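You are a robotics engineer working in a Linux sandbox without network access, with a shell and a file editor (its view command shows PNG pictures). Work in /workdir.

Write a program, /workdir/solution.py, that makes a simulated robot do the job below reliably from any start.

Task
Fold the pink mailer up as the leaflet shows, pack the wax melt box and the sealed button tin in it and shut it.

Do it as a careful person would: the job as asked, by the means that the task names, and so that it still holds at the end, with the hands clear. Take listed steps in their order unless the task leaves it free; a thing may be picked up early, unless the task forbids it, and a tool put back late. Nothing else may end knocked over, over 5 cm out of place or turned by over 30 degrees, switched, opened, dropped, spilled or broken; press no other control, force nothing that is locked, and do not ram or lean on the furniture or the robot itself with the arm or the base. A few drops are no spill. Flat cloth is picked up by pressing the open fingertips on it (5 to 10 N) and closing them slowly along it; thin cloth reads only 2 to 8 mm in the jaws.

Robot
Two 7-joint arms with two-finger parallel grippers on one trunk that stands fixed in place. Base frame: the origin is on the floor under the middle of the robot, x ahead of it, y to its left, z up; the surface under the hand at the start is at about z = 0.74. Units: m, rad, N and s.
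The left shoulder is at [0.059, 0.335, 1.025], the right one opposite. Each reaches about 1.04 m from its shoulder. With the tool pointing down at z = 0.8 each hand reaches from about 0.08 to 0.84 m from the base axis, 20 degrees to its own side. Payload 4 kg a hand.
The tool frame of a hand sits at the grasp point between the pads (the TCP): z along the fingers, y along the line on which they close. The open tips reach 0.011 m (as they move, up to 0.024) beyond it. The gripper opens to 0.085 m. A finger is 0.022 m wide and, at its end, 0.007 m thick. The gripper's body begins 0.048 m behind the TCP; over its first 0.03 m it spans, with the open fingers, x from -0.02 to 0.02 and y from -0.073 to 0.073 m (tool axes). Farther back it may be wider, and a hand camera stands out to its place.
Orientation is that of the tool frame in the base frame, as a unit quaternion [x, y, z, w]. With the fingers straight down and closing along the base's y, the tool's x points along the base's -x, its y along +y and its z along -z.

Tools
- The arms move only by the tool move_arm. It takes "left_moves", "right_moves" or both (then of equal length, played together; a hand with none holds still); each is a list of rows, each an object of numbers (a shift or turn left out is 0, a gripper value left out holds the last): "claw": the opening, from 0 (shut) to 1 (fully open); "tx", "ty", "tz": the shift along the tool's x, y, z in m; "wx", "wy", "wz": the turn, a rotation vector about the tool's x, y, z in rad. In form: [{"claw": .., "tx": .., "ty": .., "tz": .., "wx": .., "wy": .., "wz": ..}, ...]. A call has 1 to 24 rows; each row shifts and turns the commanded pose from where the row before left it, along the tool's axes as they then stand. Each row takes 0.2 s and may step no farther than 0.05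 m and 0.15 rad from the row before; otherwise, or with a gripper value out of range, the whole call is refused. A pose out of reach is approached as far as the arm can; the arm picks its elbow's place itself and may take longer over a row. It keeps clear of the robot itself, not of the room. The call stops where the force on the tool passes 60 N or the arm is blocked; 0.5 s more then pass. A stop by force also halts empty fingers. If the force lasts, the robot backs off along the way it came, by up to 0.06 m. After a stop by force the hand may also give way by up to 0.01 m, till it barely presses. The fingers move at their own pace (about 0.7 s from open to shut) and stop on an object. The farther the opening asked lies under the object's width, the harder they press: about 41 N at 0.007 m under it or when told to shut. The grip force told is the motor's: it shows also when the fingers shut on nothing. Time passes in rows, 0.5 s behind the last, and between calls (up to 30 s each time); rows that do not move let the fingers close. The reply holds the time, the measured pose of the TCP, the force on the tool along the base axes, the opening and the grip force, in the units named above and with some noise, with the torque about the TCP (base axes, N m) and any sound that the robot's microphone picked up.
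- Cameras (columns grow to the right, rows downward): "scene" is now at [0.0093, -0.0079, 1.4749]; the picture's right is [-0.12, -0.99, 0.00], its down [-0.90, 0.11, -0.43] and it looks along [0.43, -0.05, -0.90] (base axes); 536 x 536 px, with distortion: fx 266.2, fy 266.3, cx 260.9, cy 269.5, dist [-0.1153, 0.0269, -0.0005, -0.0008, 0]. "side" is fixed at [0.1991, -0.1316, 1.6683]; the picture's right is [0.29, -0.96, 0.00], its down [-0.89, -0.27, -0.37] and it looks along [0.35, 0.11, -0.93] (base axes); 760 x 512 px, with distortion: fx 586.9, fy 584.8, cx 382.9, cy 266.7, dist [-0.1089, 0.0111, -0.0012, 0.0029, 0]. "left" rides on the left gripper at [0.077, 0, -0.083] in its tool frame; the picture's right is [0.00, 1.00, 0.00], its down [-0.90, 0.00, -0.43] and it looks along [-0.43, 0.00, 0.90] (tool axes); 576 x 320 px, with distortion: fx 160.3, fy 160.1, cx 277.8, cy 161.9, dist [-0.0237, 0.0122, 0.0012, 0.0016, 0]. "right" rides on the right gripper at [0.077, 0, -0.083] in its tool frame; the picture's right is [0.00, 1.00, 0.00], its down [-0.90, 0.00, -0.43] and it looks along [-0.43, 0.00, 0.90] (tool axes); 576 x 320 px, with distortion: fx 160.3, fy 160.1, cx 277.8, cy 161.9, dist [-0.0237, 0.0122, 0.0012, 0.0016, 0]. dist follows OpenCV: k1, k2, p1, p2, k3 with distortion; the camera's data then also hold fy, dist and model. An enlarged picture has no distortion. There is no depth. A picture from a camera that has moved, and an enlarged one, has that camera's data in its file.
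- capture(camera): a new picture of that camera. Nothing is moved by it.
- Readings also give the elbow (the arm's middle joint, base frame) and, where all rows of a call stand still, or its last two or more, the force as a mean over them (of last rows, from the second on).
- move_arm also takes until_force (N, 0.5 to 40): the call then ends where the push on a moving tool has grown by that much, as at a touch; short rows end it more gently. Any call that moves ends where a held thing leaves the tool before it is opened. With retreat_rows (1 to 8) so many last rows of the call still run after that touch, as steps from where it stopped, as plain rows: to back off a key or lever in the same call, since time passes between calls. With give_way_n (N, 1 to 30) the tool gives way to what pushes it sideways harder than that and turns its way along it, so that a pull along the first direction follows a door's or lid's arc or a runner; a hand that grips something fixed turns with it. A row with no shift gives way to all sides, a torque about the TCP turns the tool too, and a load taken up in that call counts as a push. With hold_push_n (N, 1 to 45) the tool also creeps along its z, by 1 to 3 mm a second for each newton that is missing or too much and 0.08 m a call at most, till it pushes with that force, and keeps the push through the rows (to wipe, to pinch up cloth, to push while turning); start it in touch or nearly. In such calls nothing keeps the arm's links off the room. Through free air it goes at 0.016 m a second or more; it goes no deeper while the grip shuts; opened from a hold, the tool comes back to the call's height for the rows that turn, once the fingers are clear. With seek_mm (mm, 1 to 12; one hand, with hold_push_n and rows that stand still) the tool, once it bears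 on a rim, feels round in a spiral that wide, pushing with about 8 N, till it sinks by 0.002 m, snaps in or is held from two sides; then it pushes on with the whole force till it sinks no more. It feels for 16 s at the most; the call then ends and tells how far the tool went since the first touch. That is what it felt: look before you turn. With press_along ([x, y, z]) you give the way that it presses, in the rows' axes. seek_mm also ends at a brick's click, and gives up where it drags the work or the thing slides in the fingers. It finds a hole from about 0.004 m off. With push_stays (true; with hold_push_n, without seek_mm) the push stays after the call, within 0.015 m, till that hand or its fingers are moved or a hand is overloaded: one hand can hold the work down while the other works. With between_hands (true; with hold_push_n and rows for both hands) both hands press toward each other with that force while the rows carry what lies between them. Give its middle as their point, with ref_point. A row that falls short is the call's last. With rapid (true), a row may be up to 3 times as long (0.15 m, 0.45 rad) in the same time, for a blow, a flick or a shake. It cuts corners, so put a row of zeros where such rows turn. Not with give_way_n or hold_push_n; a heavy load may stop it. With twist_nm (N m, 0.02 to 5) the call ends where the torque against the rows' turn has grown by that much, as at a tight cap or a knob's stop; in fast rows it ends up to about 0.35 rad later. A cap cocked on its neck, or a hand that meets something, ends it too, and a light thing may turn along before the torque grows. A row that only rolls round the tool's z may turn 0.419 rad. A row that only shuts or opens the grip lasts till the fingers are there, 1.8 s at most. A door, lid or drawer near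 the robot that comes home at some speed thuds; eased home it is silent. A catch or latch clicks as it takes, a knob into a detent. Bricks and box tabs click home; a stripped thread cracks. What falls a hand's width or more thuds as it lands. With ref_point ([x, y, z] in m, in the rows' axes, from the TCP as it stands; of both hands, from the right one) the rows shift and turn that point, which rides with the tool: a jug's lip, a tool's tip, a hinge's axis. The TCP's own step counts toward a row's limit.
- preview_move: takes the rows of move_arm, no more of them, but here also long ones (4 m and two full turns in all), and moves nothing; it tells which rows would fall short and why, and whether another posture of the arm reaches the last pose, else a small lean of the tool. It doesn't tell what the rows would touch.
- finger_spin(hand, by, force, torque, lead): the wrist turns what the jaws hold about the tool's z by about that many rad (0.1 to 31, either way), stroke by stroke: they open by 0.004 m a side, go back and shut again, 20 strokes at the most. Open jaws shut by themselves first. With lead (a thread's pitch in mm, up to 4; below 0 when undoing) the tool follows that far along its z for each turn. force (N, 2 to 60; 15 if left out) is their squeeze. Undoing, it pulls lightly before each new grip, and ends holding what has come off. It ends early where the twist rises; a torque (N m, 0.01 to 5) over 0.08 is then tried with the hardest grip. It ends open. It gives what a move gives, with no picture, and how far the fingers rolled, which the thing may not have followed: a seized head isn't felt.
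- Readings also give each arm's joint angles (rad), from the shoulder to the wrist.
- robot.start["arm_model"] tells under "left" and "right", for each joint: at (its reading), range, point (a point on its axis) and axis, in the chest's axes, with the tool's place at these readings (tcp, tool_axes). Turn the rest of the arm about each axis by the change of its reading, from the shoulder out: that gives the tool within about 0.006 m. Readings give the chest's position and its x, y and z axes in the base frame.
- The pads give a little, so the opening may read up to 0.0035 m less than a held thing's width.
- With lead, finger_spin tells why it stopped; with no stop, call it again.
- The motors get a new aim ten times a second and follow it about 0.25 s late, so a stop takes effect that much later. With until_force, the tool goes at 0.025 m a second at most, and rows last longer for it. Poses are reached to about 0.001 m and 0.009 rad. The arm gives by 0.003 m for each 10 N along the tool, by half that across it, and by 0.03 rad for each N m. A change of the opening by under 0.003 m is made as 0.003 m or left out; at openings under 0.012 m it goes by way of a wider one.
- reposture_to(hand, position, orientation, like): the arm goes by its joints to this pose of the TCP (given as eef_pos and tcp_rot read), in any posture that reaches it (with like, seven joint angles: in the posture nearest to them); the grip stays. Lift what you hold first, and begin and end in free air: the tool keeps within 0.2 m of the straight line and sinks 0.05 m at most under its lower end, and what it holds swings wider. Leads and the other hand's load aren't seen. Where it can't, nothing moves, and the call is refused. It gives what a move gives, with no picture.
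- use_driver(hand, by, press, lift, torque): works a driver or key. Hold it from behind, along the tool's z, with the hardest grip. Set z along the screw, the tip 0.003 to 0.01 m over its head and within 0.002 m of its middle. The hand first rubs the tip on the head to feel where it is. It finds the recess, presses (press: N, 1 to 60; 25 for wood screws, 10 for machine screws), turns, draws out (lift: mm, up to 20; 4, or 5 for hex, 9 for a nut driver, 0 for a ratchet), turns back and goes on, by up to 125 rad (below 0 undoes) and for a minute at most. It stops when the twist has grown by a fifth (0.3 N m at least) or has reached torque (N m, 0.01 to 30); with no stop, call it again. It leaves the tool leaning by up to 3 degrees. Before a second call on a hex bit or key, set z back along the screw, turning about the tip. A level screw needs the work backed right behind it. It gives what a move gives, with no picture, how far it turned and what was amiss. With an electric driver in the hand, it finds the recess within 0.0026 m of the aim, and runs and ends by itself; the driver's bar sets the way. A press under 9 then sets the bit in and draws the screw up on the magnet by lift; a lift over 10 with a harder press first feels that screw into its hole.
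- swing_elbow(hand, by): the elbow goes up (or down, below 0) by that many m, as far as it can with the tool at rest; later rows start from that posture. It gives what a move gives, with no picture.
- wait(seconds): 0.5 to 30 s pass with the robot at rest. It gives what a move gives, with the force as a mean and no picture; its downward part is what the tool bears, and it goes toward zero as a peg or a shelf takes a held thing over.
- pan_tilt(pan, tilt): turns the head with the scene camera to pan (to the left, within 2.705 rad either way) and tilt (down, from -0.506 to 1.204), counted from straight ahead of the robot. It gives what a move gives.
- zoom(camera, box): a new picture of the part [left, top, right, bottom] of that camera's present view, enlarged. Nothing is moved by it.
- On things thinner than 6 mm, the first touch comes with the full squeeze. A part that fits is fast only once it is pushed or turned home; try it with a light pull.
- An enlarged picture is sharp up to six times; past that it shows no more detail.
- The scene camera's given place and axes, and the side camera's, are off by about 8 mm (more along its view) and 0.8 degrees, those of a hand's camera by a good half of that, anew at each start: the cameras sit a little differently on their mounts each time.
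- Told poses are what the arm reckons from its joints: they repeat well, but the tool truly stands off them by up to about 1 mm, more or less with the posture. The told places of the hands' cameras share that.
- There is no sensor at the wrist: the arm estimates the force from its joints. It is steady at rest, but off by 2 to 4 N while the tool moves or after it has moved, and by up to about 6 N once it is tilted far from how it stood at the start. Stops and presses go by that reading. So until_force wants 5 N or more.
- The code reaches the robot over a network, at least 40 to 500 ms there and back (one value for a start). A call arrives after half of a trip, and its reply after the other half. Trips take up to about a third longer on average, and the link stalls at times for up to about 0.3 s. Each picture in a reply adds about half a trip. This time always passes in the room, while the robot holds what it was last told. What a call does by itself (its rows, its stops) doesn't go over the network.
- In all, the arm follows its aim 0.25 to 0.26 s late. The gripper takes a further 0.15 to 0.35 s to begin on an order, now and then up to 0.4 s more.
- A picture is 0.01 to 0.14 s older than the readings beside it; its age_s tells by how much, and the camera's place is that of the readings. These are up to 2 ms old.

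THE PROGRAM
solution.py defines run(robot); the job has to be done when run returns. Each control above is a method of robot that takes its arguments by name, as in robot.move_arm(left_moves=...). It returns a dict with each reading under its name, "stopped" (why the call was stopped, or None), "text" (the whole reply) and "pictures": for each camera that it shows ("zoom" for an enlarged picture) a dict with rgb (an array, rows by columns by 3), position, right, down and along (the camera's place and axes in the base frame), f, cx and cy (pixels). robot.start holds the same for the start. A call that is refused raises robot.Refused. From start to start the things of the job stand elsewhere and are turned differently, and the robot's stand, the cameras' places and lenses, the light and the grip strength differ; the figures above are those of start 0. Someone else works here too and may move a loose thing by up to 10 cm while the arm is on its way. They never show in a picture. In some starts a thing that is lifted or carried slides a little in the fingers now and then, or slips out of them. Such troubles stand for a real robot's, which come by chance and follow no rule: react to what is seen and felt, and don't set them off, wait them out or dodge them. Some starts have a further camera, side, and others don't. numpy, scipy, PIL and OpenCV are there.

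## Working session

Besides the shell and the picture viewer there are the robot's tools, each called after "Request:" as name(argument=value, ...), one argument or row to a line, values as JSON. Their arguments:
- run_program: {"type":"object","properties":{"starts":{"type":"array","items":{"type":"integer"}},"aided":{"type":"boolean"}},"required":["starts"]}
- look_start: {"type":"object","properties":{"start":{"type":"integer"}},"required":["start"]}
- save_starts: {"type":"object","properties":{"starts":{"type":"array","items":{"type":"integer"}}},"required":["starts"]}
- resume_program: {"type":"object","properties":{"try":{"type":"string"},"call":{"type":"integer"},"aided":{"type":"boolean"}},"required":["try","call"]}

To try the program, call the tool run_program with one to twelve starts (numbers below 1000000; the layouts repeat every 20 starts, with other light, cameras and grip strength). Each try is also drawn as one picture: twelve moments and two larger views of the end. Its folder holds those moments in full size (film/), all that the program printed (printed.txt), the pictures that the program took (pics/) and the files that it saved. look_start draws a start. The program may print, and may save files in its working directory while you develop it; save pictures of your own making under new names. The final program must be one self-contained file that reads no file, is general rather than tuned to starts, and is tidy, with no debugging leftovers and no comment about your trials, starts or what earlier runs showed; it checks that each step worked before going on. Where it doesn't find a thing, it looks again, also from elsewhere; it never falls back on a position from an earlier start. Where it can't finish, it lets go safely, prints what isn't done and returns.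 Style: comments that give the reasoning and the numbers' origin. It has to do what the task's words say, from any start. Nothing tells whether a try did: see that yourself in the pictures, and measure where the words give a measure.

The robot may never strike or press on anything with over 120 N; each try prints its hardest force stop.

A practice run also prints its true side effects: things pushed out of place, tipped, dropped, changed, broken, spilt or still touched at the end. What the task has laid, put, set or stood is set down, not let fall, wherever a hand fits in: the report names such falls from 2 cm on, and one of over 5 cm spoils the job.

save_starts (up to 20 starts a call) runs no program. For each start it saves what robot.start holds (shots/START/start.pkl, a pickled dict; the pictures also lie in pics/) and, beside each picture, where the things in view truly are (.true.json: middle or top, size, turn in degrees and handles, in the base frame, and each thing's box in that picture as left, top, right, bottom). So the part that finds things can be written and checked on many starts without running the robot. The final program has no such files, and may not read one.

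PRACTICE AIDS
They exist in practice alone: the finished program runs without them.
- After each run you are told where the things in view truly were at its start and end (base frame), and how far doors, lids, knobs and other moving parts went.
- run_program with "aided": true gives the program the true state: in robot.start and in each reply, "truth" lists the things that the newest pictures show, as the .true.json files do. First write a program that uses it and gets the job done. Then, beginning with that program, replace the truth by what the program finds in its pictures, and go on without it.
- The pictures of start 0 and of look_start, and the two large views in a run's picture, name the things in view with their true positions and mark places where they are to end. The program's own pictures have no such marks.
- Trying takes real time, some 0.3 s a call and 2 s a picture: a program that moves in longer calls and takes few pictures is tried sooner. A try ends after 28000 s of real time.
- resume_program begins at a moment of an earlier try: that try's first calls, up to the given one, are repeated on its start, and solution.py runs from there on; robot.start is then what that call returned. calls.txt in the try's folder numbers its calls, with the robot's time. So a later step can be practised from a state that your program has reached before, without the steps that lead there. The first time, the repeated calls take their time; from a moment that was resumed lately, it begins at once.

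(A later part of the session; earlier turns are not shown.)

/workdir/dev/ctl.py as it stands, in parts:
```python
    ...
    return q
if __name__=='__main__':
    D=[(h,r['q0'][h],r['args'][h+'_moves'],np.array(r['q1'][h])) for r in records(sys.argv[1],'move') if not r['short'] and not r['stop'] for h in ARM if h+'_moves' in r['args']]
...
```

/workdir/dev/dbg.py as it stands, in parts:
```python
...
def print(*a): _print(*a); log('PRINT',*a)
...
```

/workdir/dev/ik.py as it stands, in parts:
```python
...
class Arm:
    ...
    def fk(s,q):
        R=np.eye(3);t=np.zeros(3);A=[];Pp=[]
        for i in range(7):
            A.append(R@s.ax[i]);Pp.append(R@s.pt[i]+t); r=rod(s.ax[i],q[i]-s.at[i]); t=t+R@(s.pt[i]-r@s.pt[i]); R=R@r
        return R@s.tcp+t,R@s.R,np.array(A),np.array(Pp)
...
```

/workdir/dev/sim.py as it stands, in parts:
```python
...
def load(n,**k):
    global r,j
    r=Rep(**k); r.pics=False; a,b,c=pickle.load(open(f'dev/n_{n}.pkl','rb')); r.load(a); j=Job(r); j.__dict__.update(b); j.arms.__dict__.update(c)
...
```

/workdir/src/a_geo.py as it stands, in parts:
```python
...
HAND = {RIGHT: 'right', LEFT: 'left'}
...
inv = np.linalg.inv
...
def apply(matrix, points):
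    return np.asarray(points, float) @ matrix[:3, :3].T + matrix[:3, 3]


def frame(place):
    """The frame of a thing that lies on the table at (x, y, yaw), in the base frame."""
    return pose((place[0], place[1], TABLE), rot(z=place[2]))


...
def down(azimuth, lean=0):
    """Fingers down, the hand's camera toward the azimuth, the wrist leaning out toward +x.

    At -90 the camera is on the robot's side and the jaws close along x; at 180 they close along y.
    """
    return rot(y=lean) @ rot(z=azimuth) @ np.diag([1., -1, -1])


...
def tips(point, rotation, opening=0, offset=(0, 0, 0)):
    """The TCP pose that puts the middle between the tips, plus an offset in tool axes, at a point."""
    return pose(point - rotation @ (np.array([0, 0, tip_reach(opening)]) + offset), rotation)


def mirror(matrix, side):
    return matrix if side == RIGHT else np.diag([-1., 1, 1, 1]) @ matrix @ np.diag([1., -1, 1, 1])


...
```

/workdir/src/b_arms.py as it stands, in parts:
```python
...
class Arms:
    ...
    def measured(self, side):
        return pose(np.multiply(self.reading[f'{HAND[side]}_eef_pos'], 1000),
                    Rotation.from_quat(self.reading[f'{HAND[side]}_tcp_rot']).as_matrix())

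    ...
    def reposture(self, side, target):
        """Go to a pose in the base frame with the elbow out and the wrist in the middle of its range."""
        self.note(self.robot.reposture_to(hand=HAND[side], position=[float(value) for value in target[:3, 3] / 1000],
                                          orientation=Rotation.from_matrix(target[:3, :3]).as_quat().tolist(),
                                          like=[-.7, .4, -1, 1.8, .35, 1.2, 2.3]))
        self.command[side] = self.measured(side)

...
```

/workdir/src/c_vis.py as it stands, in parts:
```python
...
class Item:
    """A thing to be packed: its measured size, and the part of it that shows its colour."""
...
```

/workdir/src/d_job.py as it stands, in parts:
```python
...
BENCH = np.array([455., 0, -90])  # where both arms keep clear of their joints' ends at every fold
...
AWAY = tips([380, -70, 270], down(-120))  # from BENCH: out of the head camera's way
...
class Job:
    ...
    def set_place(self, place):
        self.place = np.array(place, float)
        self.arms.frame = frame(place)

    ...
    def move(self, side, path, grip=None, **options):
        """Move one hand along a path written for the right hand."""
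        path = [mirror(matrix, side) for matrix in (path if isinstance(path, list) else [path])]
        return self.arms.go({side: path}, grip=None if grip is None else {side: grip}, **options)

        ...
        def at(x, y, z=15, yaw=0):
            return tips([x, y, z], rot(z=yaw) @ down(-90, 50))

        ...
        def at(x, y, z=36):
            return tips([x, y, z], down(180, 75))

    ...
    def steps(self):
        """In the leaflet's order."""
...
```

```bash
cd /workdir; cat dev/mk.py dev/dbg.py dev/sim.py dev/data.py dev/ed.py; ls runs | tail -8; nproc; free -g
```

```text
"""mk.py final | [trust=1] [last=N] [state=RUN:STEP]"""
import sys,glob
o=dict(a.split('=') if '=' in a else (a,1) for a in sys.argv[1:])
s=''.join(open(f).read() for f in sorted(glob.glob('/workdir/src/*.py')))
if 'final' not in o:
    st=None
    if 'state' in o:
        run,i=o['state'].split(':'); d=sorted(glob.glob(f'/workdir/runs/{run}*'))[0]; st=open(f'{d}/state_{i}.txt').read()
        print(d,[l for l in open(d+'/log.txt') if l.startswith(i+' ') or l.startswith('end')][0])
    s+=open('/workdir/dev/dbg.py').read().replace('__TRUST__',o.get('trust','0')).replace('__STATE__',repr(st)).replace('__LAST__',o.get('last','None')).replace('__WATCH__','['+o.get('watch','')+']').replace('__TRIES__',o.get('once','0'))
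open('/workdir/solution.py','w').write(s); compile(s,'s','exec')


# ======== development wrapper
import pickle, zlib, base64, traceback
TRUST = __TRUST__
STATE = __STATE__
LAST = __LAST__
WATCH = __WATCH__
TRIES = __TRIES__
def ns(v): return '('+','.join('%.1f'%x if abs(x)<9.95 else '%.0f'%x for x in v)+')'
def log(*a): open('log.txt','a').write(' '.join(map(str,a))+'\n')
def key(n): return n.replace('pink mailer ','').replace('wall top','top').replace(' wall','').replace('lid wing','wing').replace('tuck ','').replace('sealed ','')
def short(k): return k.replace('right ','R').replace('left ','L').replace('front ear','fe').replace('back ear','be')
class Proxy:
    def __init__(s,r): s.r=r; s.start=r.start; s.Refused=r.Refused; s.n=0; s.truth={}; s.fresh={}; s.t=s.t0=0; s.q={h:r.start[h+'_joint angles'] for h in('left','right')}
    def __getattr__(s,name):
        f=getattr(s.r,name)
        def call(**k):
            r=f(**k); s.n+=1; s.t=r.get('time_s',s.t)
            if name=='reposture_to' and s.t-s.t0>5.5: log(f'   {s.n}> reposture {k["hand"]} {s.t-s.t0:.0f}s from',ns(s.q[k['hand']]))
            s.t0=s.t
            if name=='move_arm': pickle.dump(dict(kind='move',call=s.n,step=STEPN[0],args=k,q0=s.q,q1={h:r[h+'_joint angles'] for h in('left','right')},stop=r['stopped'],short='out of reach' in r['text'],t=s.t,F={h:r[h+'_ft_force'] for h in('left','right')},w={h:r[h+'_opening'] for h in('left','right')}),open('data.pkl','ab'))
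            if 'left_joint angles' in r: s.q={h:r[h+'_joint angles'] for h in('left','right')}
            if name in('capture','zoom'):
                T={key(t['name']):t for t in r.get('truth') or []}; s.truth.update(T); s.fresh.update(T)
            elif name=='move_arm':
                x=[l for l in r['text'].split('\n') if 'out of reach' in l or l.startswith('heard')]
                if any('out of reach' in l for l in x): x+=[h[0]+ns(r[h+'_joint angles']) for h in('left','right') if h+' hand out of reach' in r['text']]
                if r['stopped']: x.append(r['stopped'][:90])
                x+=[f"{h[0]}F{ns(r[h+'_ft_force'])}" for h in('left','right') if np.linalg.norm(r[h+'_ft_force'])>42]
                if WATCH and STEP[0] and WATCH[0]<=STEPN[0]<=WATCH[-1]:
                    try: c=s.r.capture(camera='side')
                    except s.Refused: c=s.r.zoom(camera='scene',box=[150,150,380,340])
                    s.n+=1; T={key(t['name']):t for t in c.get('truth') or []}; im=list(c['pictures'].values())[0]['rgb']
                    if im.shape[1]==760: im=im[60:400,150:650]
                    cv2.imwrite(f'w{s.n-1:03d}.jpg',im[:,:,::-1]); m=T.get('pink mailer'); F=inv(J[0].arms.frame)
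                    log(f'   {s.n-1}w',*[f"{h[0]}{ns(apply(F,np.multiply(r[h+'_eef_pos'],1000)))}F{ns(F[:3,:3]@r[h+'_ft_force'])}w{r[h+'_opening']*1000:.1f} q{ns(r[h+'_joint angles'])}" for h in('left','right') if h+'_moves' in k],
                        'M'+ns([*apply(F,np.multiply(m['centre'],1000)),wrap(m['yaw']-J[0].place[2])]) if m else '',*[short(n)+'=%.0f'%t['now'] for n,t in sorted(T.items()) if 'now' in t and abs(t['now']-SEEN.get(n,0))>3 and not SEEN.update({n:t['now']})])
                if x: log(f'   {s.n}>',' | '.join(x).replace('hand out of reach, approached as far as the arm can','SHORT').replace(' at its end (1 is at the shoulder)','')[:200])
            return r
        return call
_vi=View.__init__
def vinit(s,picture,error,limbs=()): _vi(s,picture,error,limbs); s.args=(picture,error.copy(),limbs); VIEWS.append(s)
VIEWS=[]; View.__init__=vinit
def tplace(t): return np.array([t['centre'][0]*1000,t['centre'][1]*1000,t['yaw']])
def dump(kind,**k):
    pickle.dump(dict(kind=kind,call=P.n,truth=dict(P.truth),fresh=list(P.fresh),**k),open('data.pkl','ab'))
_measure=Job.measure
def measure(s,hands=(),**ranges):
    P.fresh={}; VIEWS.clear(); before=(s.place.copy(),dict(s.folds)); err=None; out=False
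    try: out=_measure(s,hands,**ranges)
    except Failed as e: err=e
    if P.truth:
        if ranges and TRUST:
            try: P.capture(camera='side')
            except P.Refused: pass
        dump('measure',views=[v.args for v in VIEWS],before=before,ranges=ranges,holder=s.holder,step=STEP[0])
        t=tplace(P.truth['pink mailer']); d=s.place-t; d[2]=wrap(d[2]); bad=('pink mailer' in P.fresh) and (np.abs(d)>(4,4,2.5)).any()
        o=[f"{short(k)}={s.folds[k]:.0f}/{P.truth[k]['now']:.0f}"+'?'*(k not in P.fresh) for k in ranges if k in P.truth]
        o+=[f"[{short(k)} {v['now']:.0f}]" for k,v in sorted(P.fresh.items()) if 'now' in v and k not in ranges and abs(v['now']-s.folds.get(k,0))>9]
        if 'lid' in P.fresh and 'lid' not in ranges and 'lid' in s.folds: o.append(f"lid{P.truth['lid']['now']:.0f}")
        log(f'  {P.n} M{ns(s.place)} err{ns(d)}'+'!'*int(bad),*o,'MOVED'*int(out),err or '')
        if TRUST:
            if bad or err: s.set_place(s.place-d); err=None
            for k in ranges:
                if k in P.fresh and abs(s.folds[k]-P.truth[k]['now'])>5: s.folds[k]=P.truth[k]['now']
    else: log(f'  {P.n} M{ns(s.place)}',*[f"{short(k)}={s.folds[k]:.0f}" for k in ranges],'MOVED'*int(out),err or '')
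    if err: raise err
    return out
Job.measure=measure
_find=Item.find
def find(s,view,centre,reach,floor=0):
    f=_find(s,view,centre,reach,floor)
    if s.name in P.truth:
        t=tplace(P.truth[s.name]); dump('item',view=view.args,name=s.name,args=(centre,reach,floor))
        log(f'  {P.n} {s.name[:3]} true{ns(t)} z{P.truth[s.name]["centre"][2]*1000-TABLE:.0f}',None if f is None else 'err'+ns([*(f-t)[:2],wrap((f-t)[2],-90,180)*(not s.is_round)]))
    else: log(f'  {P.n} {s.name[:3]}',None if f is None else ns(f))
    return f
Item.find=find
for _n in('park','drag','slide','withdraw','push_aside','look_closer','nudge'):
    def _w(s,*a,_f=getattr(Job,_n),_n=_n):
        log(f'  {P.n} {_n}',ns(a[0][-1]) if _n=='drag' else ns(a[0]) if _n=='slide' else ''); return _f(s,*a)
    setattr(Job,_n,_w)
STEP=['']; STEPN=[0]; SEEN={}; J=[0]
def pack_state(j,i):
    d={k:v for k,v in j.__dict__.items() if k not in('robot','arms','wax','tin','room','whole_scene')}
    w={k:v for k,v in j.whole_scene.__dict__.items() if k in('origin','axes','focal','centre','lens')}
    return base64.b64encode(zlib.compress(pickle.dumps((i,P.n,d,{k:v for k,v in j.arms.__dict__.items() if k in('frame','command','claw')},j.wax.__dict__,j.tin.__dict__,{**j.room.__dict__,'distance':j.room.distance.round().astype('i2')},w)))).decode()
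_print=print
def print(*a): _print(*a); log('PRINT',*a)
def run(robot):
    global P
    P=Proxy(robot); j=J[0]=Job(P); first=0
    if STATE:
        first,P.n,d,a,w,t,room,v=pickle.loads(zlib.decompress(base64.b64decode(STATE))); j.__dict__.update(d); j.arms.__dict__.update(a); j.wax.place=w['place']; j.tin.place=t['place']
        j.room=Room.__new__(Room); j.room.__dict__.update(room); j.whole_scene=View.__new__(View); j.whole_scene.__dict__.update(v,error=j.errors['scene'],red=np.zeros((536,536)))
    for i,(title,step) in list(enumerate(j.steps()))[first:LAST]:
        STEP[0]=title; STEPN[0]=i; log(f'{i} {title} @{P.n} {P.t:.0f}s')
        if i: open(f'state_{i}.txt','w').write(pack_state(j,i))
        try:
            if TRIES: step(); continue
            if not j.attempt(title,step): print('Not done:',title); return
        except Exception: log(traceback.format_exc()); raise
        if i==0: log('  bench',ns(j.bench),'front',j.room.front,'right',j.room.right,*[ns(e) for e in j.errors.values()]); P.truth and log('  err',ns(j.place-tplace(P.truth['pink mailer'])))
    open(f'state_{i+1}.txt','w').write(pack_state(j,i+1)); log(f'end @{P.n} {P.t:.0f}s'); print('done')
"""the program's motions on the replica, with the truth in place of the pictures. sim.py X Y FIRST LAST"""
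import sys,pickle; sys.path.insert(0,'dev')
from rep import Rep
for f in('a_geo','b_arms','c_vis','d_job'): exec(open(f'src/{f}.py').read())
np.set_printoptions(precision=1,suppress=True,linewidth=200)
def key(n): return n.replace('pink mailer ','').replace('wall top','top').replace(' wall','').replace('lid wing','wing').replace('tuck ','')
def truth(r): return {key(t['name']):t for t in r.reply(True)['truth']}
def measure(s,hands=(),**ranges):
    T=truth(s.robot); m=T['pink mailer']; s.set_place([*m['centre'][:2]*1000,m['yaw']]); s.folds.update({k:T[k]['now'] for k in ranges}); return False
Job.measure=measure; Job.hand_view=Job.scene_view=lambda s,*a:None
def find(s,*a):
    t=truth(r)[{'button tin':'sealed button tin'}.get(s.name,s.name)]; return np.array([*t['centre'][:2]*1000,t['yaw']])
Item.find=find
_r=Rep.reply
def reply(s,*a,**k):
    x=_r(s,*a,**k); x['text']='heard: click'; return x
Rep.reply=reply
def make(x,y,**k):
    global r,j
    r=Rep((x/1000,y/1000),**k); r.pics=False; j=Job(r); j.set_place([x,y,-90]); j.retire(*HAND); return r,j
def play(a,b):
    for t,f in j.steps()[a:b]:
        print(t); 
        try: f()
        except Failed as e: print('FAILED',e)
        r.report(1.5)
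def save(n): pickle.dump((r.save(),{k:v for k,v in j.__dict__.items() if k not in('robot','arms')},{k:v for k,v in j.arms.__dict__.items() if k!='robot'}),open(f'dev/n_{n}.pkl','wb'))
def load(n,**k):
    global r,j
    r=Rep(**k); r.pics=False; a,b,c=pickle.load(open(f'dev/n_{n}.pkl','rb')); r.load(a); j=Job(r); j.__dict__.update(b); j.arms.__dict__.update(c)
exec(sys.argv[1])
import pickle,glob,sys,time
for f in('a_geo','b_arms','c_vis'): exec(open(f'/workdir/src/{f}.py').read())
np.set_printoptions(precision=1,suppress=True,linewidth=200)
def ns(v): return '('+','.join('%.1f'%x if abs(x)<9.95 else '%.0f'%x for x in v)+')'
def tplace(t): return np.array([t['centre'][0]*1000,t['centre'][1]*1000,t['yaw']])
def records(pat,kind):
    for d in sorted(glob.glob(f'/workdir/runs/{pat}/data.pkl')):
        f=open(d,'rb')
        while True:
            try: r=pickle.load(f)
            except EOFError: break
            if r.get('kind')==kind: r['run']=d.split('/')[-2].replace('_start',':'); yield r
ITEMS={'wax melt box':Item('wax melt box','purple',36,78),'button tin':Item('button tin','teal',48,48)}
def edit(f,*pairs):
    f='/workdir/'+f; s=open(f).read()
    for p in pairs:
        if len(p)==2:
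            assert p[0] in s,p[0]
            s=s.replace(*p)
        else:
            a=s.index(p[0]); b=s.index(p[1],a); s=s[:a]+p[2]+s[b:]
    open(f,'w').write(s)
037_start9
038_start5
039_start0
040_start0
041_start0
041_start5
041_start9
042_start0
2
               total        used        free      shared  buff/cache   available
Mem:               3           0           3           0           0           3
Swap:              0           0           0
```

```bash
cd /workdir; for d in runs/03[0-9]_* runs/041*; do echo $d $(stat -c %y $d/log.txt | cut -c12-19) $(stat -c %w $d/log.txt | cut -c12-19) $(tail -1 $d/log.txt | cut -c1-60); done 2>&1 | tail -32; grep -h "bench" runs/*/log.txt | cut -c1-50 | sort | uniq -c | sort -rn | head -30
```

```text
stat: cannot statx 'runs/033_start16/log.txt': No such file or directory
tail: cannot open 'runs/033_start16/log.txt' for reading: No such file or directory
runs/033_start16
stat: cannot statx 'runs/033_start18/log.txt': No such file or directory
stat: cannot statx 'runs/033_start18/log.txt': No such file or directory
tail: cannot open 'runs/033_start18/log.txt' for reading: No such file or directory
runs/033_start18
stat: cannot statx 'runs/033_start3/log.txt': No such file or directory
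stat: cannot statx 'runs/033_start3/log.txt': No such file or directory
tail: cannot open 'runs/033_start3/log.txt' for reading: No such file or directory
runs/033_start3
stat: cannot statx 'runs/033_start4/log.txt': No such file or directory
stat: cannot statx 'runs/033_start4/log.txt': No such file or directory
tail: cannot open 'runs/033_start4/log.txt' for reading: No such file or directory
runs/033_start4
stat: cannot statx 'runs/033_start9/log.txt': No such file or directory
stat: cannot statx 'runs/033_start9/log.txt': No such file or directory
tail: cannot open 'runs/033_start9/log.txt' for reading: No such file or directory
runs/033_start9
runs/035_start1 14:20:10 14:16:28 PRINT Not done: find the mailer and the items
runs/035_start16 14:20:06 14:16:27 PRINT done
runs/035_start5 14:17:48 14:16:28
runs/035_start9 14:20:23 14:16:27 PRINT Not done: find the mailer and the items
runs/036_start0 14:34:11 14:27:46 PRINT Not done: fold the left ears
runs/036_start5 14:31:51 14:27:45 PRINT Not done: fold the back wall
runs/036_start9 14:44:21 14:27:45 PRINT Not done: lock the right wall
runs/037_start9 15:11:06 15:07:54
runs/038_start5 15:22:31 15:20:04 PRINT done
runs/039_start0 15:31:09 15:30:12 116> right SHORT: row 1 (row 1: joint 6, 7; short by 0.00
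runs/041_start0 16:05:23 15:38:46 PRINT done
runs/041_start5 15:45:32 15:38:47 PRINT Not done: fold the back wall
runs/041_start9 15:45:45 15:38:47 PRINT Not done: fold the back wall
      1   bench (455,0.0,-90) front 268 right -416 (9.8,7.
      1   bench (455,0.0,-90) front 268 right -416 (7.1,8.
      1   bench (455,0.0,-90) front 220 right -416 (-3.5,-
      1   bench (455,0.0,-90) front 220 right -416 (-3.3,-
      1   bench (455,0.0,-90) front 220 right -416 (-2.7,-
      1   bench (455,0.0,-90) front 220 right -220 (-1.8,-
      1   bench (455,0.0,-90) front 216 right -320 (-6.3,7
      1   bench (455,0.0,-90) front 216 right -320 (-6.0,7
```

```bash
cd /workdir; cat runs/041_start0/log.txt | cut -c1-150; for s in $(seq 0 19); do f=$(ls -d runs/*_start$s | tail -30); for d in $f; do grep -B1 "^2 fold" $d/log.txt 2>/dev/null | head -1 | sed "s|^|$d |" | cut -c1-80; done | tail -1; done
```

```text
0 find the mailer and the items @0 0s
   13> reposture right 9s from (-0.1,0.1,0.0,1.8,0.0,1.2,0.2)
   21> reposture left 8s from (-0.1,0.1,0.1,1.8,-0.0,1.2,0.2)
  23 wax true(638,145,-112) z8 err(0.4,-2.0,-0.3)
  23 but true(599,-323,-141) z8 err(1.3,-0.7,0.0)
  bench (455,0.0,-90) front 268 right -416 (7.1,8.1,-5.4,0.6,-0.3,-0.1) (-1.9,1.7,2.8,0.0,0.2,-0.6) (2.8,0.3,-0.4,-0.5,0.2,0.0)
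  err (1.4,-1.3,0.6)
1 lay the blank out @23 53s
  24 wax true(638,145,-112) z8 err(0.7,-2.9,0.1)
  24 but true(599,-323,-141) z8 err(1.2,-0.6,0.0)
  25 M(447,-40,-103) err(1.5,-1.3,0.5)  
  25 park 
  27 wax true(638,145,-112) z8 err(0.1,-1.5,0.1)
  29 wax true(638,145,-112) z8 err(0.5,-0.2,-0.0)
  40 wax true(650,200,-150) z8 err(0.7,-3.3,-2.4)
  40 but true(599,-323,-141) z8 err(1.4,-0.5,0.0)
  40 drag (440,0.0,-90)
  42 M(447,-40,-103) err(1.7,-1.4,0.6)  
  47 M(443,-8.6,-93) err(1.0,-1.6,-0.2) MOVED 
  47 drag (440,0.0,-90)
  49 M(443,-8.7,-93) err(1.0,-1.7,-0.2)  
  54 M(441,-2.7,-91) err(0.9,-1.7,-0.0)  
2 fold the front wall @54 99s
  62 M(440,-2.4,-91) err(0.3,-1.4,-0.2) front=1/0  
  77 M(440,-2.1,-91) err(0.2,-1.1,-0.1) front=73/74  
3 fold the back wall @77 144s
   79> reposture left 8s from (0.1,0.3,0.4,1.6,-0.0,1.6,0.2)
  83 M(441,-2.2,-91) err(0.7,-1.2,0.0)  
  107 M(456,1.0,-90) err(0.9,-1.0,0.6) back=85/83  
4 fold the right ears @107 221s
  122 M(456,1.0,-91) err(0.5,-1.0,0.5) back=81/80 Rbe=95/90 Rfe=86/88  
5 fold the left ears @122 254s
   132> reposture left 11s from (-0.5,0.2,0.1,1.8,-0.5,1.5,-0.8)
  145 M(458,1.3,-91) err(1.0,-0.7,0.4) back=81/80 Lbe=95/88 Lfe=87/90  
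6 lock the left wall @145 316s
  147 nudge 
   165> heard: click, click
  172 M(461,1.8,-91) err(1.2,-0.2,0.5) back=88/88 Louter=90/90 lid-28  
7 lock the right wall @172 373s
   182> reposture right 11s from (-0.6,0.2,-0.0,1.8,-0.4,1.4,-0.9)
   197> heard: click, click
  204 M(462,-0.0,-90) err(0.7,-2.0,0.7) back=90/88? Router=91/90  
8 pack the wax melt box @204 448s
   209> reposture left 11s from (-0.5,0.2,0.0,1.8,-0.4,1.5,-0.9)
  212 wax true(650,200,-150) z8 err(0.7,-3.2,4.5)
  213 M(462,0.6,-90) err(0.9,-1.4,0.7)  
  215 wax true(650,200,-150) z8 err(0.5,-1.3,1.1)
  217 wax true(650,200,-150) z8 err(0.3,-1.4,-1.0)
  228 M(461,0.6,-90) err(0.4,-1.4,0.6) lid-28  
  229 wax true(462,22,180) z11 err(1.7,-1.3,0.4)
  229 push_aside 
  237 M(462,6.0,-91) err(0.7,-2.0,0.5) lid-28  
  238 wax true(463,46,179) z11 err(1.6,-1.1,1.4)
9 pack the button tin @239 516s
  242 but true(599,-323,-141) z8 err(1.5,-0.6,0.0)
  243 M(462,6.1,-91) err(1.2,-1.9,0.5)  
  245 but true(599,-323,-141) z8 err(1.3,-2.2,0.0)
  247 but true(599,-323,-141) z8 err(0.7,-2.4,-0.0)
  258 M(462,6.4,-91) err(1.3,-1.6,0.4) lid-28  
  259 but true(460,-12,-117) z11 err(1.5,-1.1,0.0)
10 crease the flap @260 547s
  264 M(462,6.3,-90) err(0.9,-1.7,0.9) lid-28  
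  269 slide (455,0.0,-90)
  274 M(458,0.1,-90) err(1.0,-1.9,0.4) flap=-0/0?  
11 fold the right wing @280 588s
  291 M(457,0.4,-89) err(0.4,-1.6,0.7) flap=60/0? Rwing=121/-0?  
12 fold the left wing @291 615s
   301> reposture left 11s from (-0.6,0.2,-0.1,1.8,-0.4,1.4,-0.9)
  310 M(459,2.1,-89) err(1.2,0.1,-0.3) flap=61/0? Lwing=96/1?  
13 shut the lid @310 670s
   319> reposture right 11s from (-0.6,0.2,0.0,1.8,-0.4,1.5,-0.9)
  334 M(458,0.4,-89) err(0.5,-1.6,-0.4) lid=90/-28? flap=90/0? [Rwing 92]  
end @337 744s
PRINT done
runs/041_start0   54 M(441,-2.7,-91) err(0.9,-1.7,-0.0)  
runs/041_start5   54 M(386,-22,-87) err(0.3,-0.2,-0.4)  
runs/041_start9   75 M(390,-16,-88) err(-1.1,0.4,-0.5)  
runs/035_start16   48 M(386,-13,-90) err(1.0,0.9,-0.2)  ls: cannot access 'runs/*_start2': No such file or directory
ls: cannot access 'runs/*_start7': No such file or directory
ls: cannot access 'runs/*_start8': No such file or directory
ls: cannot access 'runs/*_start10': No such file or directory
ls: cannot access 'runs/*_start11': No such file or directory
ls: cannot access 'runs/*_start13': No such file or directory
ls: cannot access 'runs/*_start15': No such file or directory
ls: cannot access 'runs/*_start17': No such file or directory
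ls: cannot access 'runs/*_start19': No such file or directory
```

```bash
cd /workdir; cat > dev/kin.py <<'EOF'
"""kinematic replay of the program's paths with the controller's model"""
import sys,pickle; sys.path.insert(0,'/workdir/dev')
for f in('a_geo','b_arms','c_vis','d_job'): exec(open(f'/workdir/src/{f}.py').read())
from ik import Arm,S
np.set_printoptions(precision=2,suppress=True,linewidth=200)
ARM={h:Arm(h) for h in('left','right')}; LIM=ARM['right'].lim
def ikstep(arm,q,p,R,n=3):
    for it in range(n):
        p0,R0,A,Pp=arm.fk(q); e=np.r_[p-p0,.3*cv2.Rodrigues(R@R0.T)[0].ravel()]; J=np.vstack([np.cross(A,p0-Pp).T,.3*A.T])
        free=np.ones(7)
        for _ in range(3):
            d=(free[:,None]*J.T)@np.linalg.solve((J*free)@J.T+1e-4*np.eye(6),e); d*=min(1,.4/max(1e-9,np.abs(d).max()))
            hit=((q<=LIM[:,0]+1e-6)&(d<0)|(q>=LIM[:,1]-1e-6)&(d>0))&(free>0)
            if not hit.any(): break
            free[hit]=0
        q=np.clip(q+d,LIM[:,0],LIM[:,1])
    p0,R0,A,Pp=arm.fk(q)
    return q,np.linalg.norm(np.r_[p-p0,.3*cv2.Rodrigues(R@R0.T)[0].ravel()]),Pp
def nearest(arm,p,R,like):
    q=np.array(like,float)
    for _ in range(60):
        p0,R0,A,Pp=arm.fk(q); e=np.r_[p-p0,.3*cv2.Rodrigues(R@R0.T)[0].ravel()]; J=np.vstack([np.cross(A,p0-Pp).T,.3*A.T]); Ji=J.T@np.linalg.inv(J@J.T+1e-5*np.eye(6))
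        d=Ji@e+.3*(np.eye(7)-Ji@J)@(like-q); q=np.clip(q+d*min(1,.3/np.abs(d).max()),LIM[:,0],LIM[:,1])
    return q
class Fake:
    class Refused(Exception): pass
    def __init__(s):
        s.q={h:ARM[h].at.copy() for h in ARM}; s.cmd={h:ARM[h].fk(s.q[h])[:2] for h in ARM}; s.w={h:.085 for h in ARM}; s.trace={h:[] for h in ARM}; s.like=None; s.start=s.reply(); s.rows=0
    def reply(s):
        r={'text':'heard: click, click','stopped':None,'pictures':{}}
        for h in ARM:
            p,R=s.cmd[h]; r.update({h+'_eef_pos':p,h+'_tcp_rot':Rotation.from_matrix(R).as_quat(),h+'_opening':max(.0027,s.w[h]+.0045*(s.w[h]>0)),h+'_ft_force':np.array([4,0,35.]),h+'_joint angles':s.q[h],h+'_elbow':ARM[h].fk(s.q[h])[3][3]})
        return r
    def move_arm(s,until_force=None,**k):
        for h in ARM:
            for r in k.get(h+'_moves',[]):
                p,R=s.cmd[h]; p=p+R@[r['tx'],r['ty'],r['tz']]; R=R@cv2.Rodrigues(np.array([r['wx'],r['wy'],r['wz']],float))[0]; s.cmd[h]=p,R
                if 'claw' in r: s.w[h]=r['claw']*.085
                q0=s.q[h]; s.q[h],e,Pp=ikstep(ARM[h],q0,p,R); s.trace[h].append(np.r_[s.q[h],e,np.abs(s.q[h]-q0).max(),Pp[3],p]); s.rows+=1
        return s.reply()
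    def reposture_to(s,hand,position,orientation,like):
        R=Rotation.from_quat(orientation).as_matrix(); s.cmd[hand]=np.array(position),R; s.q[hand]=nearest(ARM[hand],np.array(position),R,np.array(like if s.like is None else s.like)); return s.reply()
    def wait(s,**k): return s.reply()
    def pan_tilt(s,**k): return s.reply()
    def summary(s):
        o=''
        for h in ARM:
            T=np.array(s.trace[h]); s.trace[h]=[]
            if not len(T): continue
            m=np.minimum(T[:,:7]-LIM[:,0],LIM[:,1]-T[:,:7]).min(0)
            o+=f" | {h[0]} q2>{T[:,1].min():.2f} q6>{T[:,5].min():.2f} v{T[:,8].max():.2f} ey{np.abs(T[:,10]).min()*1000:.0f} ez{T[:,11].min()*1000:.0f}"+''.join(f' j{i+1}:{m[i]:.2f}' for i in range(7) if m[i]<.15)+(f' ERR{T[:,7].max()*1000:.0f}' if T[:,7].max()>.003 else '')
        return o
Job.measure=lambda s,hands=(),**k:False
Job.hand_view=Job.scene_view=lambda s,*a:None
Item.find=lambda s,*a:s.place
Job.look_in=lambda s,item,side:(s.move(side, tips([0, 5, 115], down(-90)), 70),setattr(item,'place',np.r_[apply(s.arms.frame,(-20,0,0))[:2],0]))
def make(place,bench=BENCH,like=None):
    r=Fake(); r.like=like; j=Job(r); j.set_place(place); j.bench=np.array(bench,float); j.folds={'front':0}
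    for side in HAND: j.arms.reposture(side, frame(BENCH) @ mirror(AWAY, side))
    return r,j
def play(r,j,steps,show=True):
    for i in steps:
        t,f=j.steps()[i]; bad=''
        if i==10: j.folds['flap']=0
        try: f()
        except Failed as e: bad=str(e)
        if show: print(f'{i:2d}',r.summary(),bad)
if __name__=='__main__': exec(sys.argv[1])
EOF
time python3 dev/kin.py "
for like in ([-.7,.4,-1,1.8,.35,1.2,2.3],[-.7,1.1,-1.7,1.8,.6,1.2,2]):
  for pl in ([386,-22,-87],[441,-2,-91]):
    r,j=make(pl,like=like); print(pl,r.q['right']); play(r,j,[2,3])
play(r,j,[4,5,6,7,10,11,12,13])
"
```

```text
[386, -22, -87] [-1.01  0.16 -0.98  1.8   0.14  1.25  2.62]
 2  | l q2>0.17 q6>0.98 v0.29 ey169 ez1255 | r q2>-0.80 q6>0.31 v0.69 ey24 ez1314 j1:0.12 j3:0.00 j7:0.00 ERR8 
 3  | l q2>0.07 q6>-0.67 v0.19 ey226 ez1255 j4:0.00 | r q2>-0.13 q6>0.49 v0.22 ey303 ez914 j1:0.00 j3:0.00 j7:0.00 ERR60 
[441, -2, -91] [-1.01  0.16 -0.98  1.8   0.14  1.25  2.62]
 2  | l q2>0.19 q6>1.11 v0.28 ey177 ez1233 | r q2>0.05 q6>0.59 v0.28 ey208 ez1283 
 3  | l q2>0.14 q6>-0.77 v0.22 ey225 ez1235 j4:0.09 | r q2>0.20 q6>0.49 v0.22 ey388 ez913 
[386, -22, -87] [-1.19  0.73 -1.81  1.8   0.7   1.56  1.9 ]
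 2  | l q2>0.52 q6>0.99 v0.20 ey200 ez1241 | r q2>-0.73 q6>0.27 v0.53 ey47 ez1335 j1:0.12 j3:0.00 j7:0.00 ERR8 
 3  | l q2>0.18 q6>-0.64 v0.17 ey244 ez1270 j4:0.00 | r q2>-0.13 q6>0.58 v0.17 ey303 ez819 j1:0.00 j2:0.10 j3:0.00 j7:0.00 ERR60 
[441, -2, -91] [-1.19  0.73 -1.81  1.8   0.7   1.56  1.9 ]
 2  | l q2>0.57 q6>1.14 v0.18 ey216 ez1216 | r q2>0.25 q6>0.62 v0.22 ey216 ez1273 
 3  | l q2>0.28 q6>-0.67 v0.17 ey262 ez1254 j4:0.08 | r q2>0.61 q6>0.59 v0.17 ey460 ez815 j2:0.09 
 4  | r q2>0.80 q6>0.39 v0.31 ey600 ez967 
 5  | l q2>0.24 q6>0.25 v0.31 ey292 ez966 | r q2>0.42 q6>0.24 v0.25 ey296 ez1239 
 6  | l q2>0.77 q6>0.61 v0.14 ey367 ez921 | r q2>0.70 q6>0.12 v0.25 ey293 ez1292 
 7  | l q2>0.42 q6>0.12 v0.25 ey293 ez1206 | r q2>0.25 q6>0.25 v0.14 ey293 ez921 
10  | l q2>0.70 q6>0.25 v0.00 ey293 ez1348 | r q2>0.74 q6>0.57 v0.14 ey592 ez810 j2:0.08 
11  | r q2>0.76 q6>0.55 v0.14 ey599 ez882 
12  | l q2>0.25 q6>0.25 v0.14 ey293 ez905 | r q2>0.42 q6>0.24 v0.25 ey296 ez1236 
13  | l q2>0.76 q6>0.59 v0.13 ey601 ez878 | r q2>0.25 q6>-0.02 v0.42 ey225 ez1178 
real	0m2.398s
user	0m2.451s
sys	0m0.052s
```

```bash
cd /workdir; python3 dev/kin.py "
r,j=make([386,-22,-87],like=[-.7,1.1,-1.7,1.8,.6,1.2,2])
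j.front_wall()
for i,t in enumerate(r.trace['right']):
  if i%3==0: print(i,t[:7],(t[9:]*1000).round())
" | head -60; python3 -c "
import pickle;S=pickle.load(open('/workdir/shots/0/start.pkl','rb'));import numpy as np;np.set_printoptions(precision=3,suppress=True)
for h in ('left','right'):
  m=S['arm_model'][h];print(h);print(np.c_[m['point'],m['axis'],m['at']])"
```

```text
0 [-1.19  0.67 -1.81  1.87  0.65  1.49  1.76] [ 142. -573. 1359.  368. -356. 1026.]
3 [-1.19  0.47 -1.83  2.04  0.47  1.27  1.36] [ 116. -506. 1403.  317. -282. 1003.]
6 [-1.15  0.23 -1.86  2.14  0.25  1.08  1.01] [  85. -419. 1436.  267. -209.  979.]
9 [-1.12  0.07 -1.89  2.18  0.08  0.99  0.81] [  57. -356. 1445.  233. -160.  963.]
12 [-1.12  0.07 -1.89  2.18  0.08  0.99  0.81] [  57. -356. 1445.  233. -160.  963.]
15 [-1.12  0.07 -1.89  2.18  0.08  0.99  0.81] [  57. -356. 1445.  233. -160.  963.]
18 [-1.12  0.07 -1.89  2.18  0.08  0.99  0.81] [  57. -356. 1445.  233. -160.  963.]
21 [-1.12  0.07 -1.89  2.18  0.08  0.99  0.81] [  57. -356. 1445.  233. -160.  963.]
24 [-1.37 -0.33 -1.93  2.21 -0.42  0.86  1.34] [  18. -192. 1421.  243. -120.  903.]
27 [-1.62 -0.62 -2.24  2.17 -0.77  0.71  1.54] [  57.  -81. 1364.  258.  -59.  813.]
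30 [-1.71 -0.7  -2.36  2.2  -0.92  0.61  1.66] [  82.  -56. 1344.  258.  -59.  773.]
33 [-1.73 -0.71 -2.38  2.21 -0.95  0.59  1.69] [  87.  -52. 1340.  258.  -59.  766.]
36 [-1.74 -0.73 -2.39  2.2  -0.96  0.58  1.7 ] [  92.  -49. 1337.  261.  -59.  762.]
39 [-1.76 -0.73 -2.39  2.18 -0.95  0.6   1.71] [  98.  -47. 1335.  271.  -58.  763.]
42 [-1.74 -0.71 -2.36  2.18 -0.91  0.62  1.68] [  92.  -53. 1340.  271.  -58.  772.]
45 [-1.73 -0.7  -2.33  2.17 -0.88  0.65  1.65] [  88.  -57. 1344.  273.  -58.  781.]
48 [-1.72 -0.68 -2.31  2.15 -0.85  0.67  1.63] [  85.  -61. 1348.  277.  -58.  790.]
51 [-1.72 -0.67 -2.29  2.14 -0.82  0.7   1.61] [  83.  -64. 1351.  282.  -58.  797.]
54 [-1.72 -0.67 -2.27  2.12 -0.79  0.72  1.6 ] [  83.  -66. 1353.  288.  -57.  804.]
57 [-1.73 -0.66 -2.26  2.1  -0.77  0.75  1.59] [  85.  -68. 1354.  295.  -57.  810.]
60 [-1.62 -0.62 -2.24  2.16 -0.76  0.72  1.53] [  57.  -82. 1365.  260.  -59.  816.]
63 [-1.69 -0.58 -2.35  2.17 -0.68  0.67  1.88] [  72.  -97. 1375.  260.  -59.  816.]
66 [-1.77 -0.54 -2.46  2.17 -0.59  0.62  2.22] [  87. -111. 1383.  260.  -59.  816.]
69 [-1.85 -0.51 -2.58  2.17 -0.5   0.58  2.55] [ 102. -124. 1390.  260.  -59.  816.]
72 [-1.97 -0.57 -2.72  2.2  -0.51  0.46  2.84] [ 132. -112. 1378.  260.  -59.  786.]
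75 [-2.   -0.55 -2.67  2.1  -0.44  0.59  2.84] [ 137. -122. 1383.  297.  -57.  810.]
78 [-2.05 -0.56 -2.66  2.03 -0.42  0.65  2.86] [ 148. -122. 1381.  323.  -55.  819.]
81 [-1.99 -0.56 -2.63  2.08 -0.41  0.51  2.83] [ 136. -117. 1380.  339.  -54.  814.]
84 [-1.94 -0.59 -2.61  2.14 -0.42  0.34  2.81] [ 130. -104. 1373.  354.  -54.  802.]
87 [-1.93 -0.6  -2.62  2.16 -0.43  0.27  2.81] [ 129.  -98. 1370.  358.  -54.  797.]
90 [-1.93 -0.6  -2.62  2.16 -0.43  0.27  2.81] [ 129.  -98. 1370.  358.  -54.  797.]
93 [-1.93 -0.6  -2.62  2.16 -0.43  0.27  2.81] [ 129.  -98. 1370.  358.  -54.  797.]
96 [-1.98 -0.52 -2.63  2.08 -0.4   0.6   2.82] [ 130. -128. 1388.  311.  -56.  824.]
99 [-1.9  -0.4  -2.58  2.13 -0.34  0.69  2.74] [  98. -165. 1411.  274.  -72.  857.]
102 [-1.88 -0.23 -2.48  2.13 -0.19  0.84  2.7 ] [  74. -231. 1434.  276. -115.  913.]
105 [-1.87 -0.05 -2.43  2.09 -0.04  1.01  2.66] [  52. -299. 1445.  278. -158.  969.]
108 [-2.59 -0.14 -2.77  2.15 -0.06  0.87  3.05] [ 102. -284. 1441.  339. -245.  928.]
left
[[ 0.06   0.33  -0.128  0.     0.    -1.    -0.231]
 [ 0.059  0.335  0.    -0.229  0.973  0.     0.339]
 [ 0.126  0.357  0.198  0.324  0.076  0.943 -0.898]
 [ 0.19   0.369  0.398  0.576  0.775 -0.261  1.507]
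 [ 0.347  0.234  0.37   0.77  -0.621 -0.146  0.266]
 [ 0.428  0.168  0.354  0.628  0.778 -0.001  1.423]
 [ 0.428  0.168  0.187  0.    -0.001 -1.     2.462]]
right
[[ 0.06  -0.33  -0.128  0.     0.     1.    -0.403]
 [ 0.058 -0.335  0.     0.392  0.92   0.     0.481]
 [ 0.145 -0.379  0.186 -0.425  0.181 -0.887 -0.922]
 [ 0.232 -0.412  0.375 -0.413  0.833  0.369  1.542]
 [ 0.4   -0.299  0.325 -0.817 -0.518  0.254  0.391]
 [ 0.486 -0.244  0.298 -0.535  0.845 -0.     1.314]
 [ 0.486 -0.243  0.131 -0.     0.     1.     2.576]]
```

```bash
cd /workdir; python3 dev/kin.py "
for like in ([-1,1.1,-2,1.8,1,1.7,1.6],[-1,1.5,-2.2,1.8,1.4,1.9,1.2]):
  for pl in ([365,-25,-87],[386,-22,-87],[441,-2,-91]):
    r,j=make(pl,like=like); print(pl,r.q['right'],r.reply()['right_elbow']); play(r,j,[2,3])
"; python3 - <<'EOF'
import json,glob
for s in range(20):
    t=json.load(open(glob.glob(f'/workdir/shots/{s}/pics/*scene.true.json')[0]))
    t=t if isinstance(t,list) else t.get('things',t)
    print(s,' '.join(f"{x['name'][:9]}({x.get('centre',x.get('top'))[0]*1000:.0f},{x.get('centre',x.get('top'))[1]*1000:.0f},{x.get('yaw',0):.0f})" for x in t if 'now' not in x))
EOF
```

```text
[365, -25, -87] [-1.03  1.   -2.05  1.8   0.88  1.83  1.61] [ 0.23 -0.64  1.26]
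 2  | l q2>0.71 q6>0.99 v0.19 ey226 ez1226 | r q2>0.22 q6>0.45 v0.41 ey195 ez1275 
 3  | l q2>0.22 q6>-0.77 v0.32 ey221 ez1249 j4:0.00 ERR13 | r q2>0.77 q6>0.68 v0.17 ey537 ez783 j2:0.00 
[386, -22, -87] [-1.03  1.   -2.05  1.8   0.88  1.83  1.61] [ 0.23 -0.64  1.26]
 2  | l q2>0.73 q6>1.04 v0.19 ey233 ez1217 | r q2>0.32 q6>0.53 v0.31 ey213 ez1275 
 3  | l q2>0.26 q6>-0.60 v0.16 ey225 ez1267 j4:0.00 | r q2>0.80 q6>0.68 v0.17 ey532 ez783 j2:0.00 
[441, -2, -91] [-1.03  1.   -2.05  1.8   0.88  1.83  1.61] [ 0.23 -0.64  1.26]
 2  | l q2>0.80 q6>1.20 v0.17 ey252 ez1187 | r q2>0.44 q6>0.73 v0.18 ey236 ez1243 
 3  | l q2>0.38 q6>-0.61 v0.16 ey228 ez1267 j4:0.08 | r q2>0.83 q6>0.68 v0.17 ey511 ez783 j2:0.00 
[365, -25, -87] [-0.86  1.2  -2.27  1.8   0.97  2.04  1.37] [ 0.3  -0.64  1.18]
 2  | l q2>0.90 q6>1.08 v0.18 ey260 ez1187 j6:0.07 | r q2>0.51 q6>0.64 v0.22 ey224 ez1203 j6:0.05 
 3  | l q2>0.28 q6>-0.69 v0.43 ey199 ez1194 j4:0.00 j6:0.03 ERR14 | r q2>1.01 q6>0.68 v0.16 ey566 ez783 j2:0.00 j6:0.03 
[386, -22, -87] [-0.86  1.2  -2.27  1.8   0.97  2.04  1.37] [ 0.3  -0.64  1.18]
 2  | l q2>0.93 q6>1.14 v0.18 ey268 ez1174 j6:0.07 | r q2>0.58 q6>0.74 v0.19 ey245 ez1203 j6:0.05 
 3  | l q2>0.32 q6>-0.59 v0.24 ey178 ez1194 j4:0.00 j6:0.03 | r q2>1.03 q6>0.68 v0.15 ey559 ez783 j2:0.00 j6:0.02 
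[441, -2, -91] [-0.86  1.2  -2.27  1.8   0.97  2.04  1.37] [ 0.3  -0.64  1.18]
 2  | l q2>1.00 q6>1.32 v0.16 ey285 ez1140 j6:0.06 | r q2>0.67 q6>0.93 v0.17 ey266 ez1192 j6:0.05 
 3  | l q2>0.47 q6>-0.59 v0.23 ey170 ez1193 j4:0.07 j6:0.02 | r q2>1.04 q6>0.68 v0.15 ey535 ez783 j2:0.00 j6:0.02 
0 pink mail(445,-39,-104) wax melt (638,145,-112) pink mail(449,-40,-104) sealed bu(599,-323,-141)
1 pink mail(338,-14,-67) wax melt (642,285,-62) pink mail(342,-12,-67) sealed bu(590,-238,-53) blue dais(462,462,-90) brass v l(540,-477,-90)
2 pink mail(449,51,-105) wax melt (614,274,165) pink mail(453,50,-105) sealed bu(666,-204,-160)
3 pink mail(534,-122,-59) wax melt (531,214,-172) pink mail(537,-120,-59) sealed bu(631,-386,19) brass v l(640,-577,-90) corrugate(479,362,-90)
4 pink mail(476,83,-75) wax melt (698,323,172) pink mail(480,84,-75) sealed bu(749,-236,-143) corrugate(479,462,-90) ribbed dr(521,462,-90) blue dais(562,462,-90) pink viol(396,462,-90) brass k l(640,-527,-90) corrugate(645,462,-90) brass v l(640,-477,-90)
5 pink mail(453,-127,-40) wax melt (513,176,-124) pink mail(455,-124,-40) sealed bu(731,-321,-84)
6 pink mail(438,30,-75) wax melt (508,250,-140) pink mail(442,31,-75) sealed bu(485,-260,30) blue dais(512,412,-90) corrugate(595,412,-90) ribbed dr(471,412,-90) corrugate(429,412,-90) pink viol(346,412,-90)
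7 pink mail(403,38,-83) wax melt (443,327,121) pink mail(407,39,-83) sealed bu(580,-164,47)
8 pink mail(386,97,-95) wax melt (577,315,28) pink mail(390,96,-95) sealed bu(571,-136,-112)
9 pink mail(468,-27,39) wax melt (608,234,159) pink mail(465,-24,39) sealed bu(584,-243,-40)
10 pink mail(393,3,-94) wax melt (561,257,96) pink mail(397,2,-94) sealed bu(651,-193,-8) blue dais(512,462,-90) corrugate(595,462,-90) ribbed dr(471,462,-90) corrugate(429,462,-90)
11 pink mail(416,26,-70) wax melt (667,277,98) pink mail(420,28,-70) sealed bu(635,-232,-180)
12 pink mail(364,-53,-56) wax melt (627,231,97) pink mail(367,-51,-56) sealed bu(611,-244,-10)
13 pink mail(371,-53,-114) wax melt (560,224,-100) pink mail(375,-55,-114) sealed bu(518,-306,82) brass v l(540,-527,-90) brass dia(606,-527,-90)
14 pink mail(467,28,-98) wax melt (659,204,14) pink mail(471,27,-98) sealed bu(675,-217,119) corrugate(479,412,-90) pink viol(396,412,-90) ribbed dr(521,412,-90)
15 pink mail(528,31,-115) wax melt (720,203,-75) pink mail(532,30,-115) sealed bu(621,-288,56) corrugate(479,362,-90) blue dais(562,362,-90) ribbed dr(521,362,-90) pink viol(396,362,-90)
16 pink mail(390,67,-102) wax melt (455,369,107) pink mail(394,66,-102) sealed bu(501,-154,51) corrugate(545,562,-90) blue dais(462,562,-90)
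17 pink mail(437,87,-67) wax melt (661,339,-176) pink mail(441,88,-67) sealed bu(482,-255,-166)
18 pink mail(457,15,-83) wax melt (660,242,-19) pink mail(461,15,-83) sealed bu(617,-223,-36) blue dais(512,412,-90) corrugate(429,412,-90)
19 pink mail(409,27,-87) wax melt (651,190,-160) pink mail(413,27,-87) sealed bu(527,-171,-35)
```

```bash
cd /workdir; python3 dev/kin.py "
for like in ([-.7,.4,-1,1.8,.35,1.2,2.3],[-1.1,.5,-1.5,1.8,.5,1.4,2.1],[-1,1.1,-2,1.8,1,1.7,1.6]):
    r,j=make([400,-15,-89],like=like); print(r.q['right'],r.reply()['right_elbow']); play(r,j,[2,3,4,5,6,7,10,11,12,13])
"
```

```text
[-1.01  0.16 -0.98  1.8   0.14  1.25  2.62] [ 0.09 -0.39  1.44]
 2  | l q2>0.17 q6>1.02 v0.28 ey172 ez1250 | r q2>-0.76 q6>0.31 v0.51 ey40 ez1327 j1:0.12 j3:0.00 j7:0.00 
 3  | l q2>0.09 q6>-0.72 v0.19 ey225 ez1239 j4:0.05 | r q2>-0.14 q6>0.49 v0.20 ey303 ez913 j1:0.00 j3:0.00 j7:0.00 ERR55 
 4  | r q2>0.24 q6>-0.11 v0.16 ey413 ez1111 j7:0.00 
 5  | l q2>0.23 q6>-0.11 v0.16 ey276 ez1111 j7:0.00 | r q2>0.16 q6>0.28 v0.22 ey277 ez1324 
 6  | l q2>0.22 q6>0.37 v0.14 ey276 ez1052 j7:0.00 | r q2>0.68 q6>0.15 v0.28 ey272 ez1302 
 7  | l q2>0.16 q6>0.15 v0.28 ey272 ez1302 | r q2>0.22 q6>0.30 v0.18 ey272 ez1056 j7:0.00 
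10  | l q2>0.68 q6>0.30 v0.00 ey272 ez1354 | r q2>0.20 q6>0.51 v0.17 ey402 ez900 j7:0.00 
11  | r q2>0.21 q6>0.53 v0.14 ey404 ez997 
12  | l q2>0.21 q6>0.30 v0.14 ey272 ez1043 | r q2>0.16 q6>0.28 v0.22 ey277 ez1338 
13  | l q2>0.19 q6>0.61 v0.13 ey399 ez1033 | r q2>0.19 q6>-0.01 v0.16 ey228 ez1267 
[-1.26  0.5  -1.6   1.8   0.51  1.39  2.17] [ 0.11 -0.52  1.4 ]
 2  | l q2>0.39 q6>1.02 v0.22 ey188 ez1243 | r q2>-0.72 q6>0.29 v0.51 ey55 ez1339 j1:0.12 j3:0.00 j7:0.00 
 3  | l q2>0.16 q6>-0.67 v0.18 ey242 ez1252 j4:0.05 | r q2>-0.14 q6>0.51 v0.17 ey303 ez858 j1:0.00 j3:0.00 j7:0.00 ERR55 
 4  | r q2>0.58 q6>-0.17 v0.21 ey511 ez1037 
 5  | l q2>0.24 q6>-0.17 v0.21 ey291 ez1037 | r q2>0.32 q6>0.26 v0.24 ey289 ez1267 
 6  | l q2>0.54 q6>0.46 v0.14 ey318 ez974 | r q2>0.69 q6>0.13 v0.26 ey285 ez1295 
 7  | l q2>0.32 q6>0.13 v0.26 ey285 ez1290 | r q2>0.23 q6>0.27 v0.14 ey285 ez1004 
10  | l q2>0.69 q6>0.27 v0.00 ey285 ez1350 | r q2>0.52 q6>0.50 v0.14 ey525 ez861 
11  | r q2>0.53 q6>0.49 v0.14 ey531 ez947 
12  | l q2>0.23 q6>0.27 v0.14 ey285 ez960 | r q2>0.32 q6>0.26 v0.24 ey289 ez1285 
13  | l q2>0.54 q6>0.55 v0.13 ey533 ez933 | r q2>0.24 q6>-0.01 v0.24 ey227 ez1223 
[-1.03  1.   -2.05  1.8   0.88  1.83  1.61] [ 0.23 -0.64  1.26]
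 2  | l q2>0.75 q6>1.08 v0.18 ey239 ez1209 | r q2>0.35 q6>0.59 v0.28 ey217 ez1275 
 3  | l q2>0.30 q6>-0.61 v0.16 ey228 ez1267 j4:0.05 | r q2>0.80 q6>0.68 v0.17 ey527 ez783 j2:0.00 
 4  | r q2>1.07 q6>0.78 v0.14 ey573 ez840 
 5  | l q2>0.36 q6>0.22 v0.15 ey316 ez840 | r q2>0.59 q6>0.22 v0.26 ey311 ez1072 
 6  | l q2>1.04 q6>0.83 v0.10 ey388 ez830 j2:0.13 | r q2>0.73 q6>0.11 v0.23 ey309 ez1286 
 7  | l q2>0.59 q6>0.11 v0.26 ey309 ez1049 | r q2>0.31 q6>0.23 v0.15 ey309 ez808 j2:0.07 
10  | l q2>0.73 q6>0.23 v0.00 ey309 ez1342 | r q2>1.02 q6>0.80 v0.15 ey567 ez782 j2:0.00 
11  | r q2>1.03 q6>0.75 v0.12 ey603 ez825 j2:0.12 
12  | l q2>0.31 q6>0.23 v0.14 ey309 ez825 j2:0.12 | r q2>0.59 q6>0.22 v0.26 ey311 ez1118 
13  | l q2>1.03 q6>0.78 v0.11 ey630 ez786 j2:0.01 | r q2>0.32 q6>0.22 v0.19 ey311 ez1120 
```

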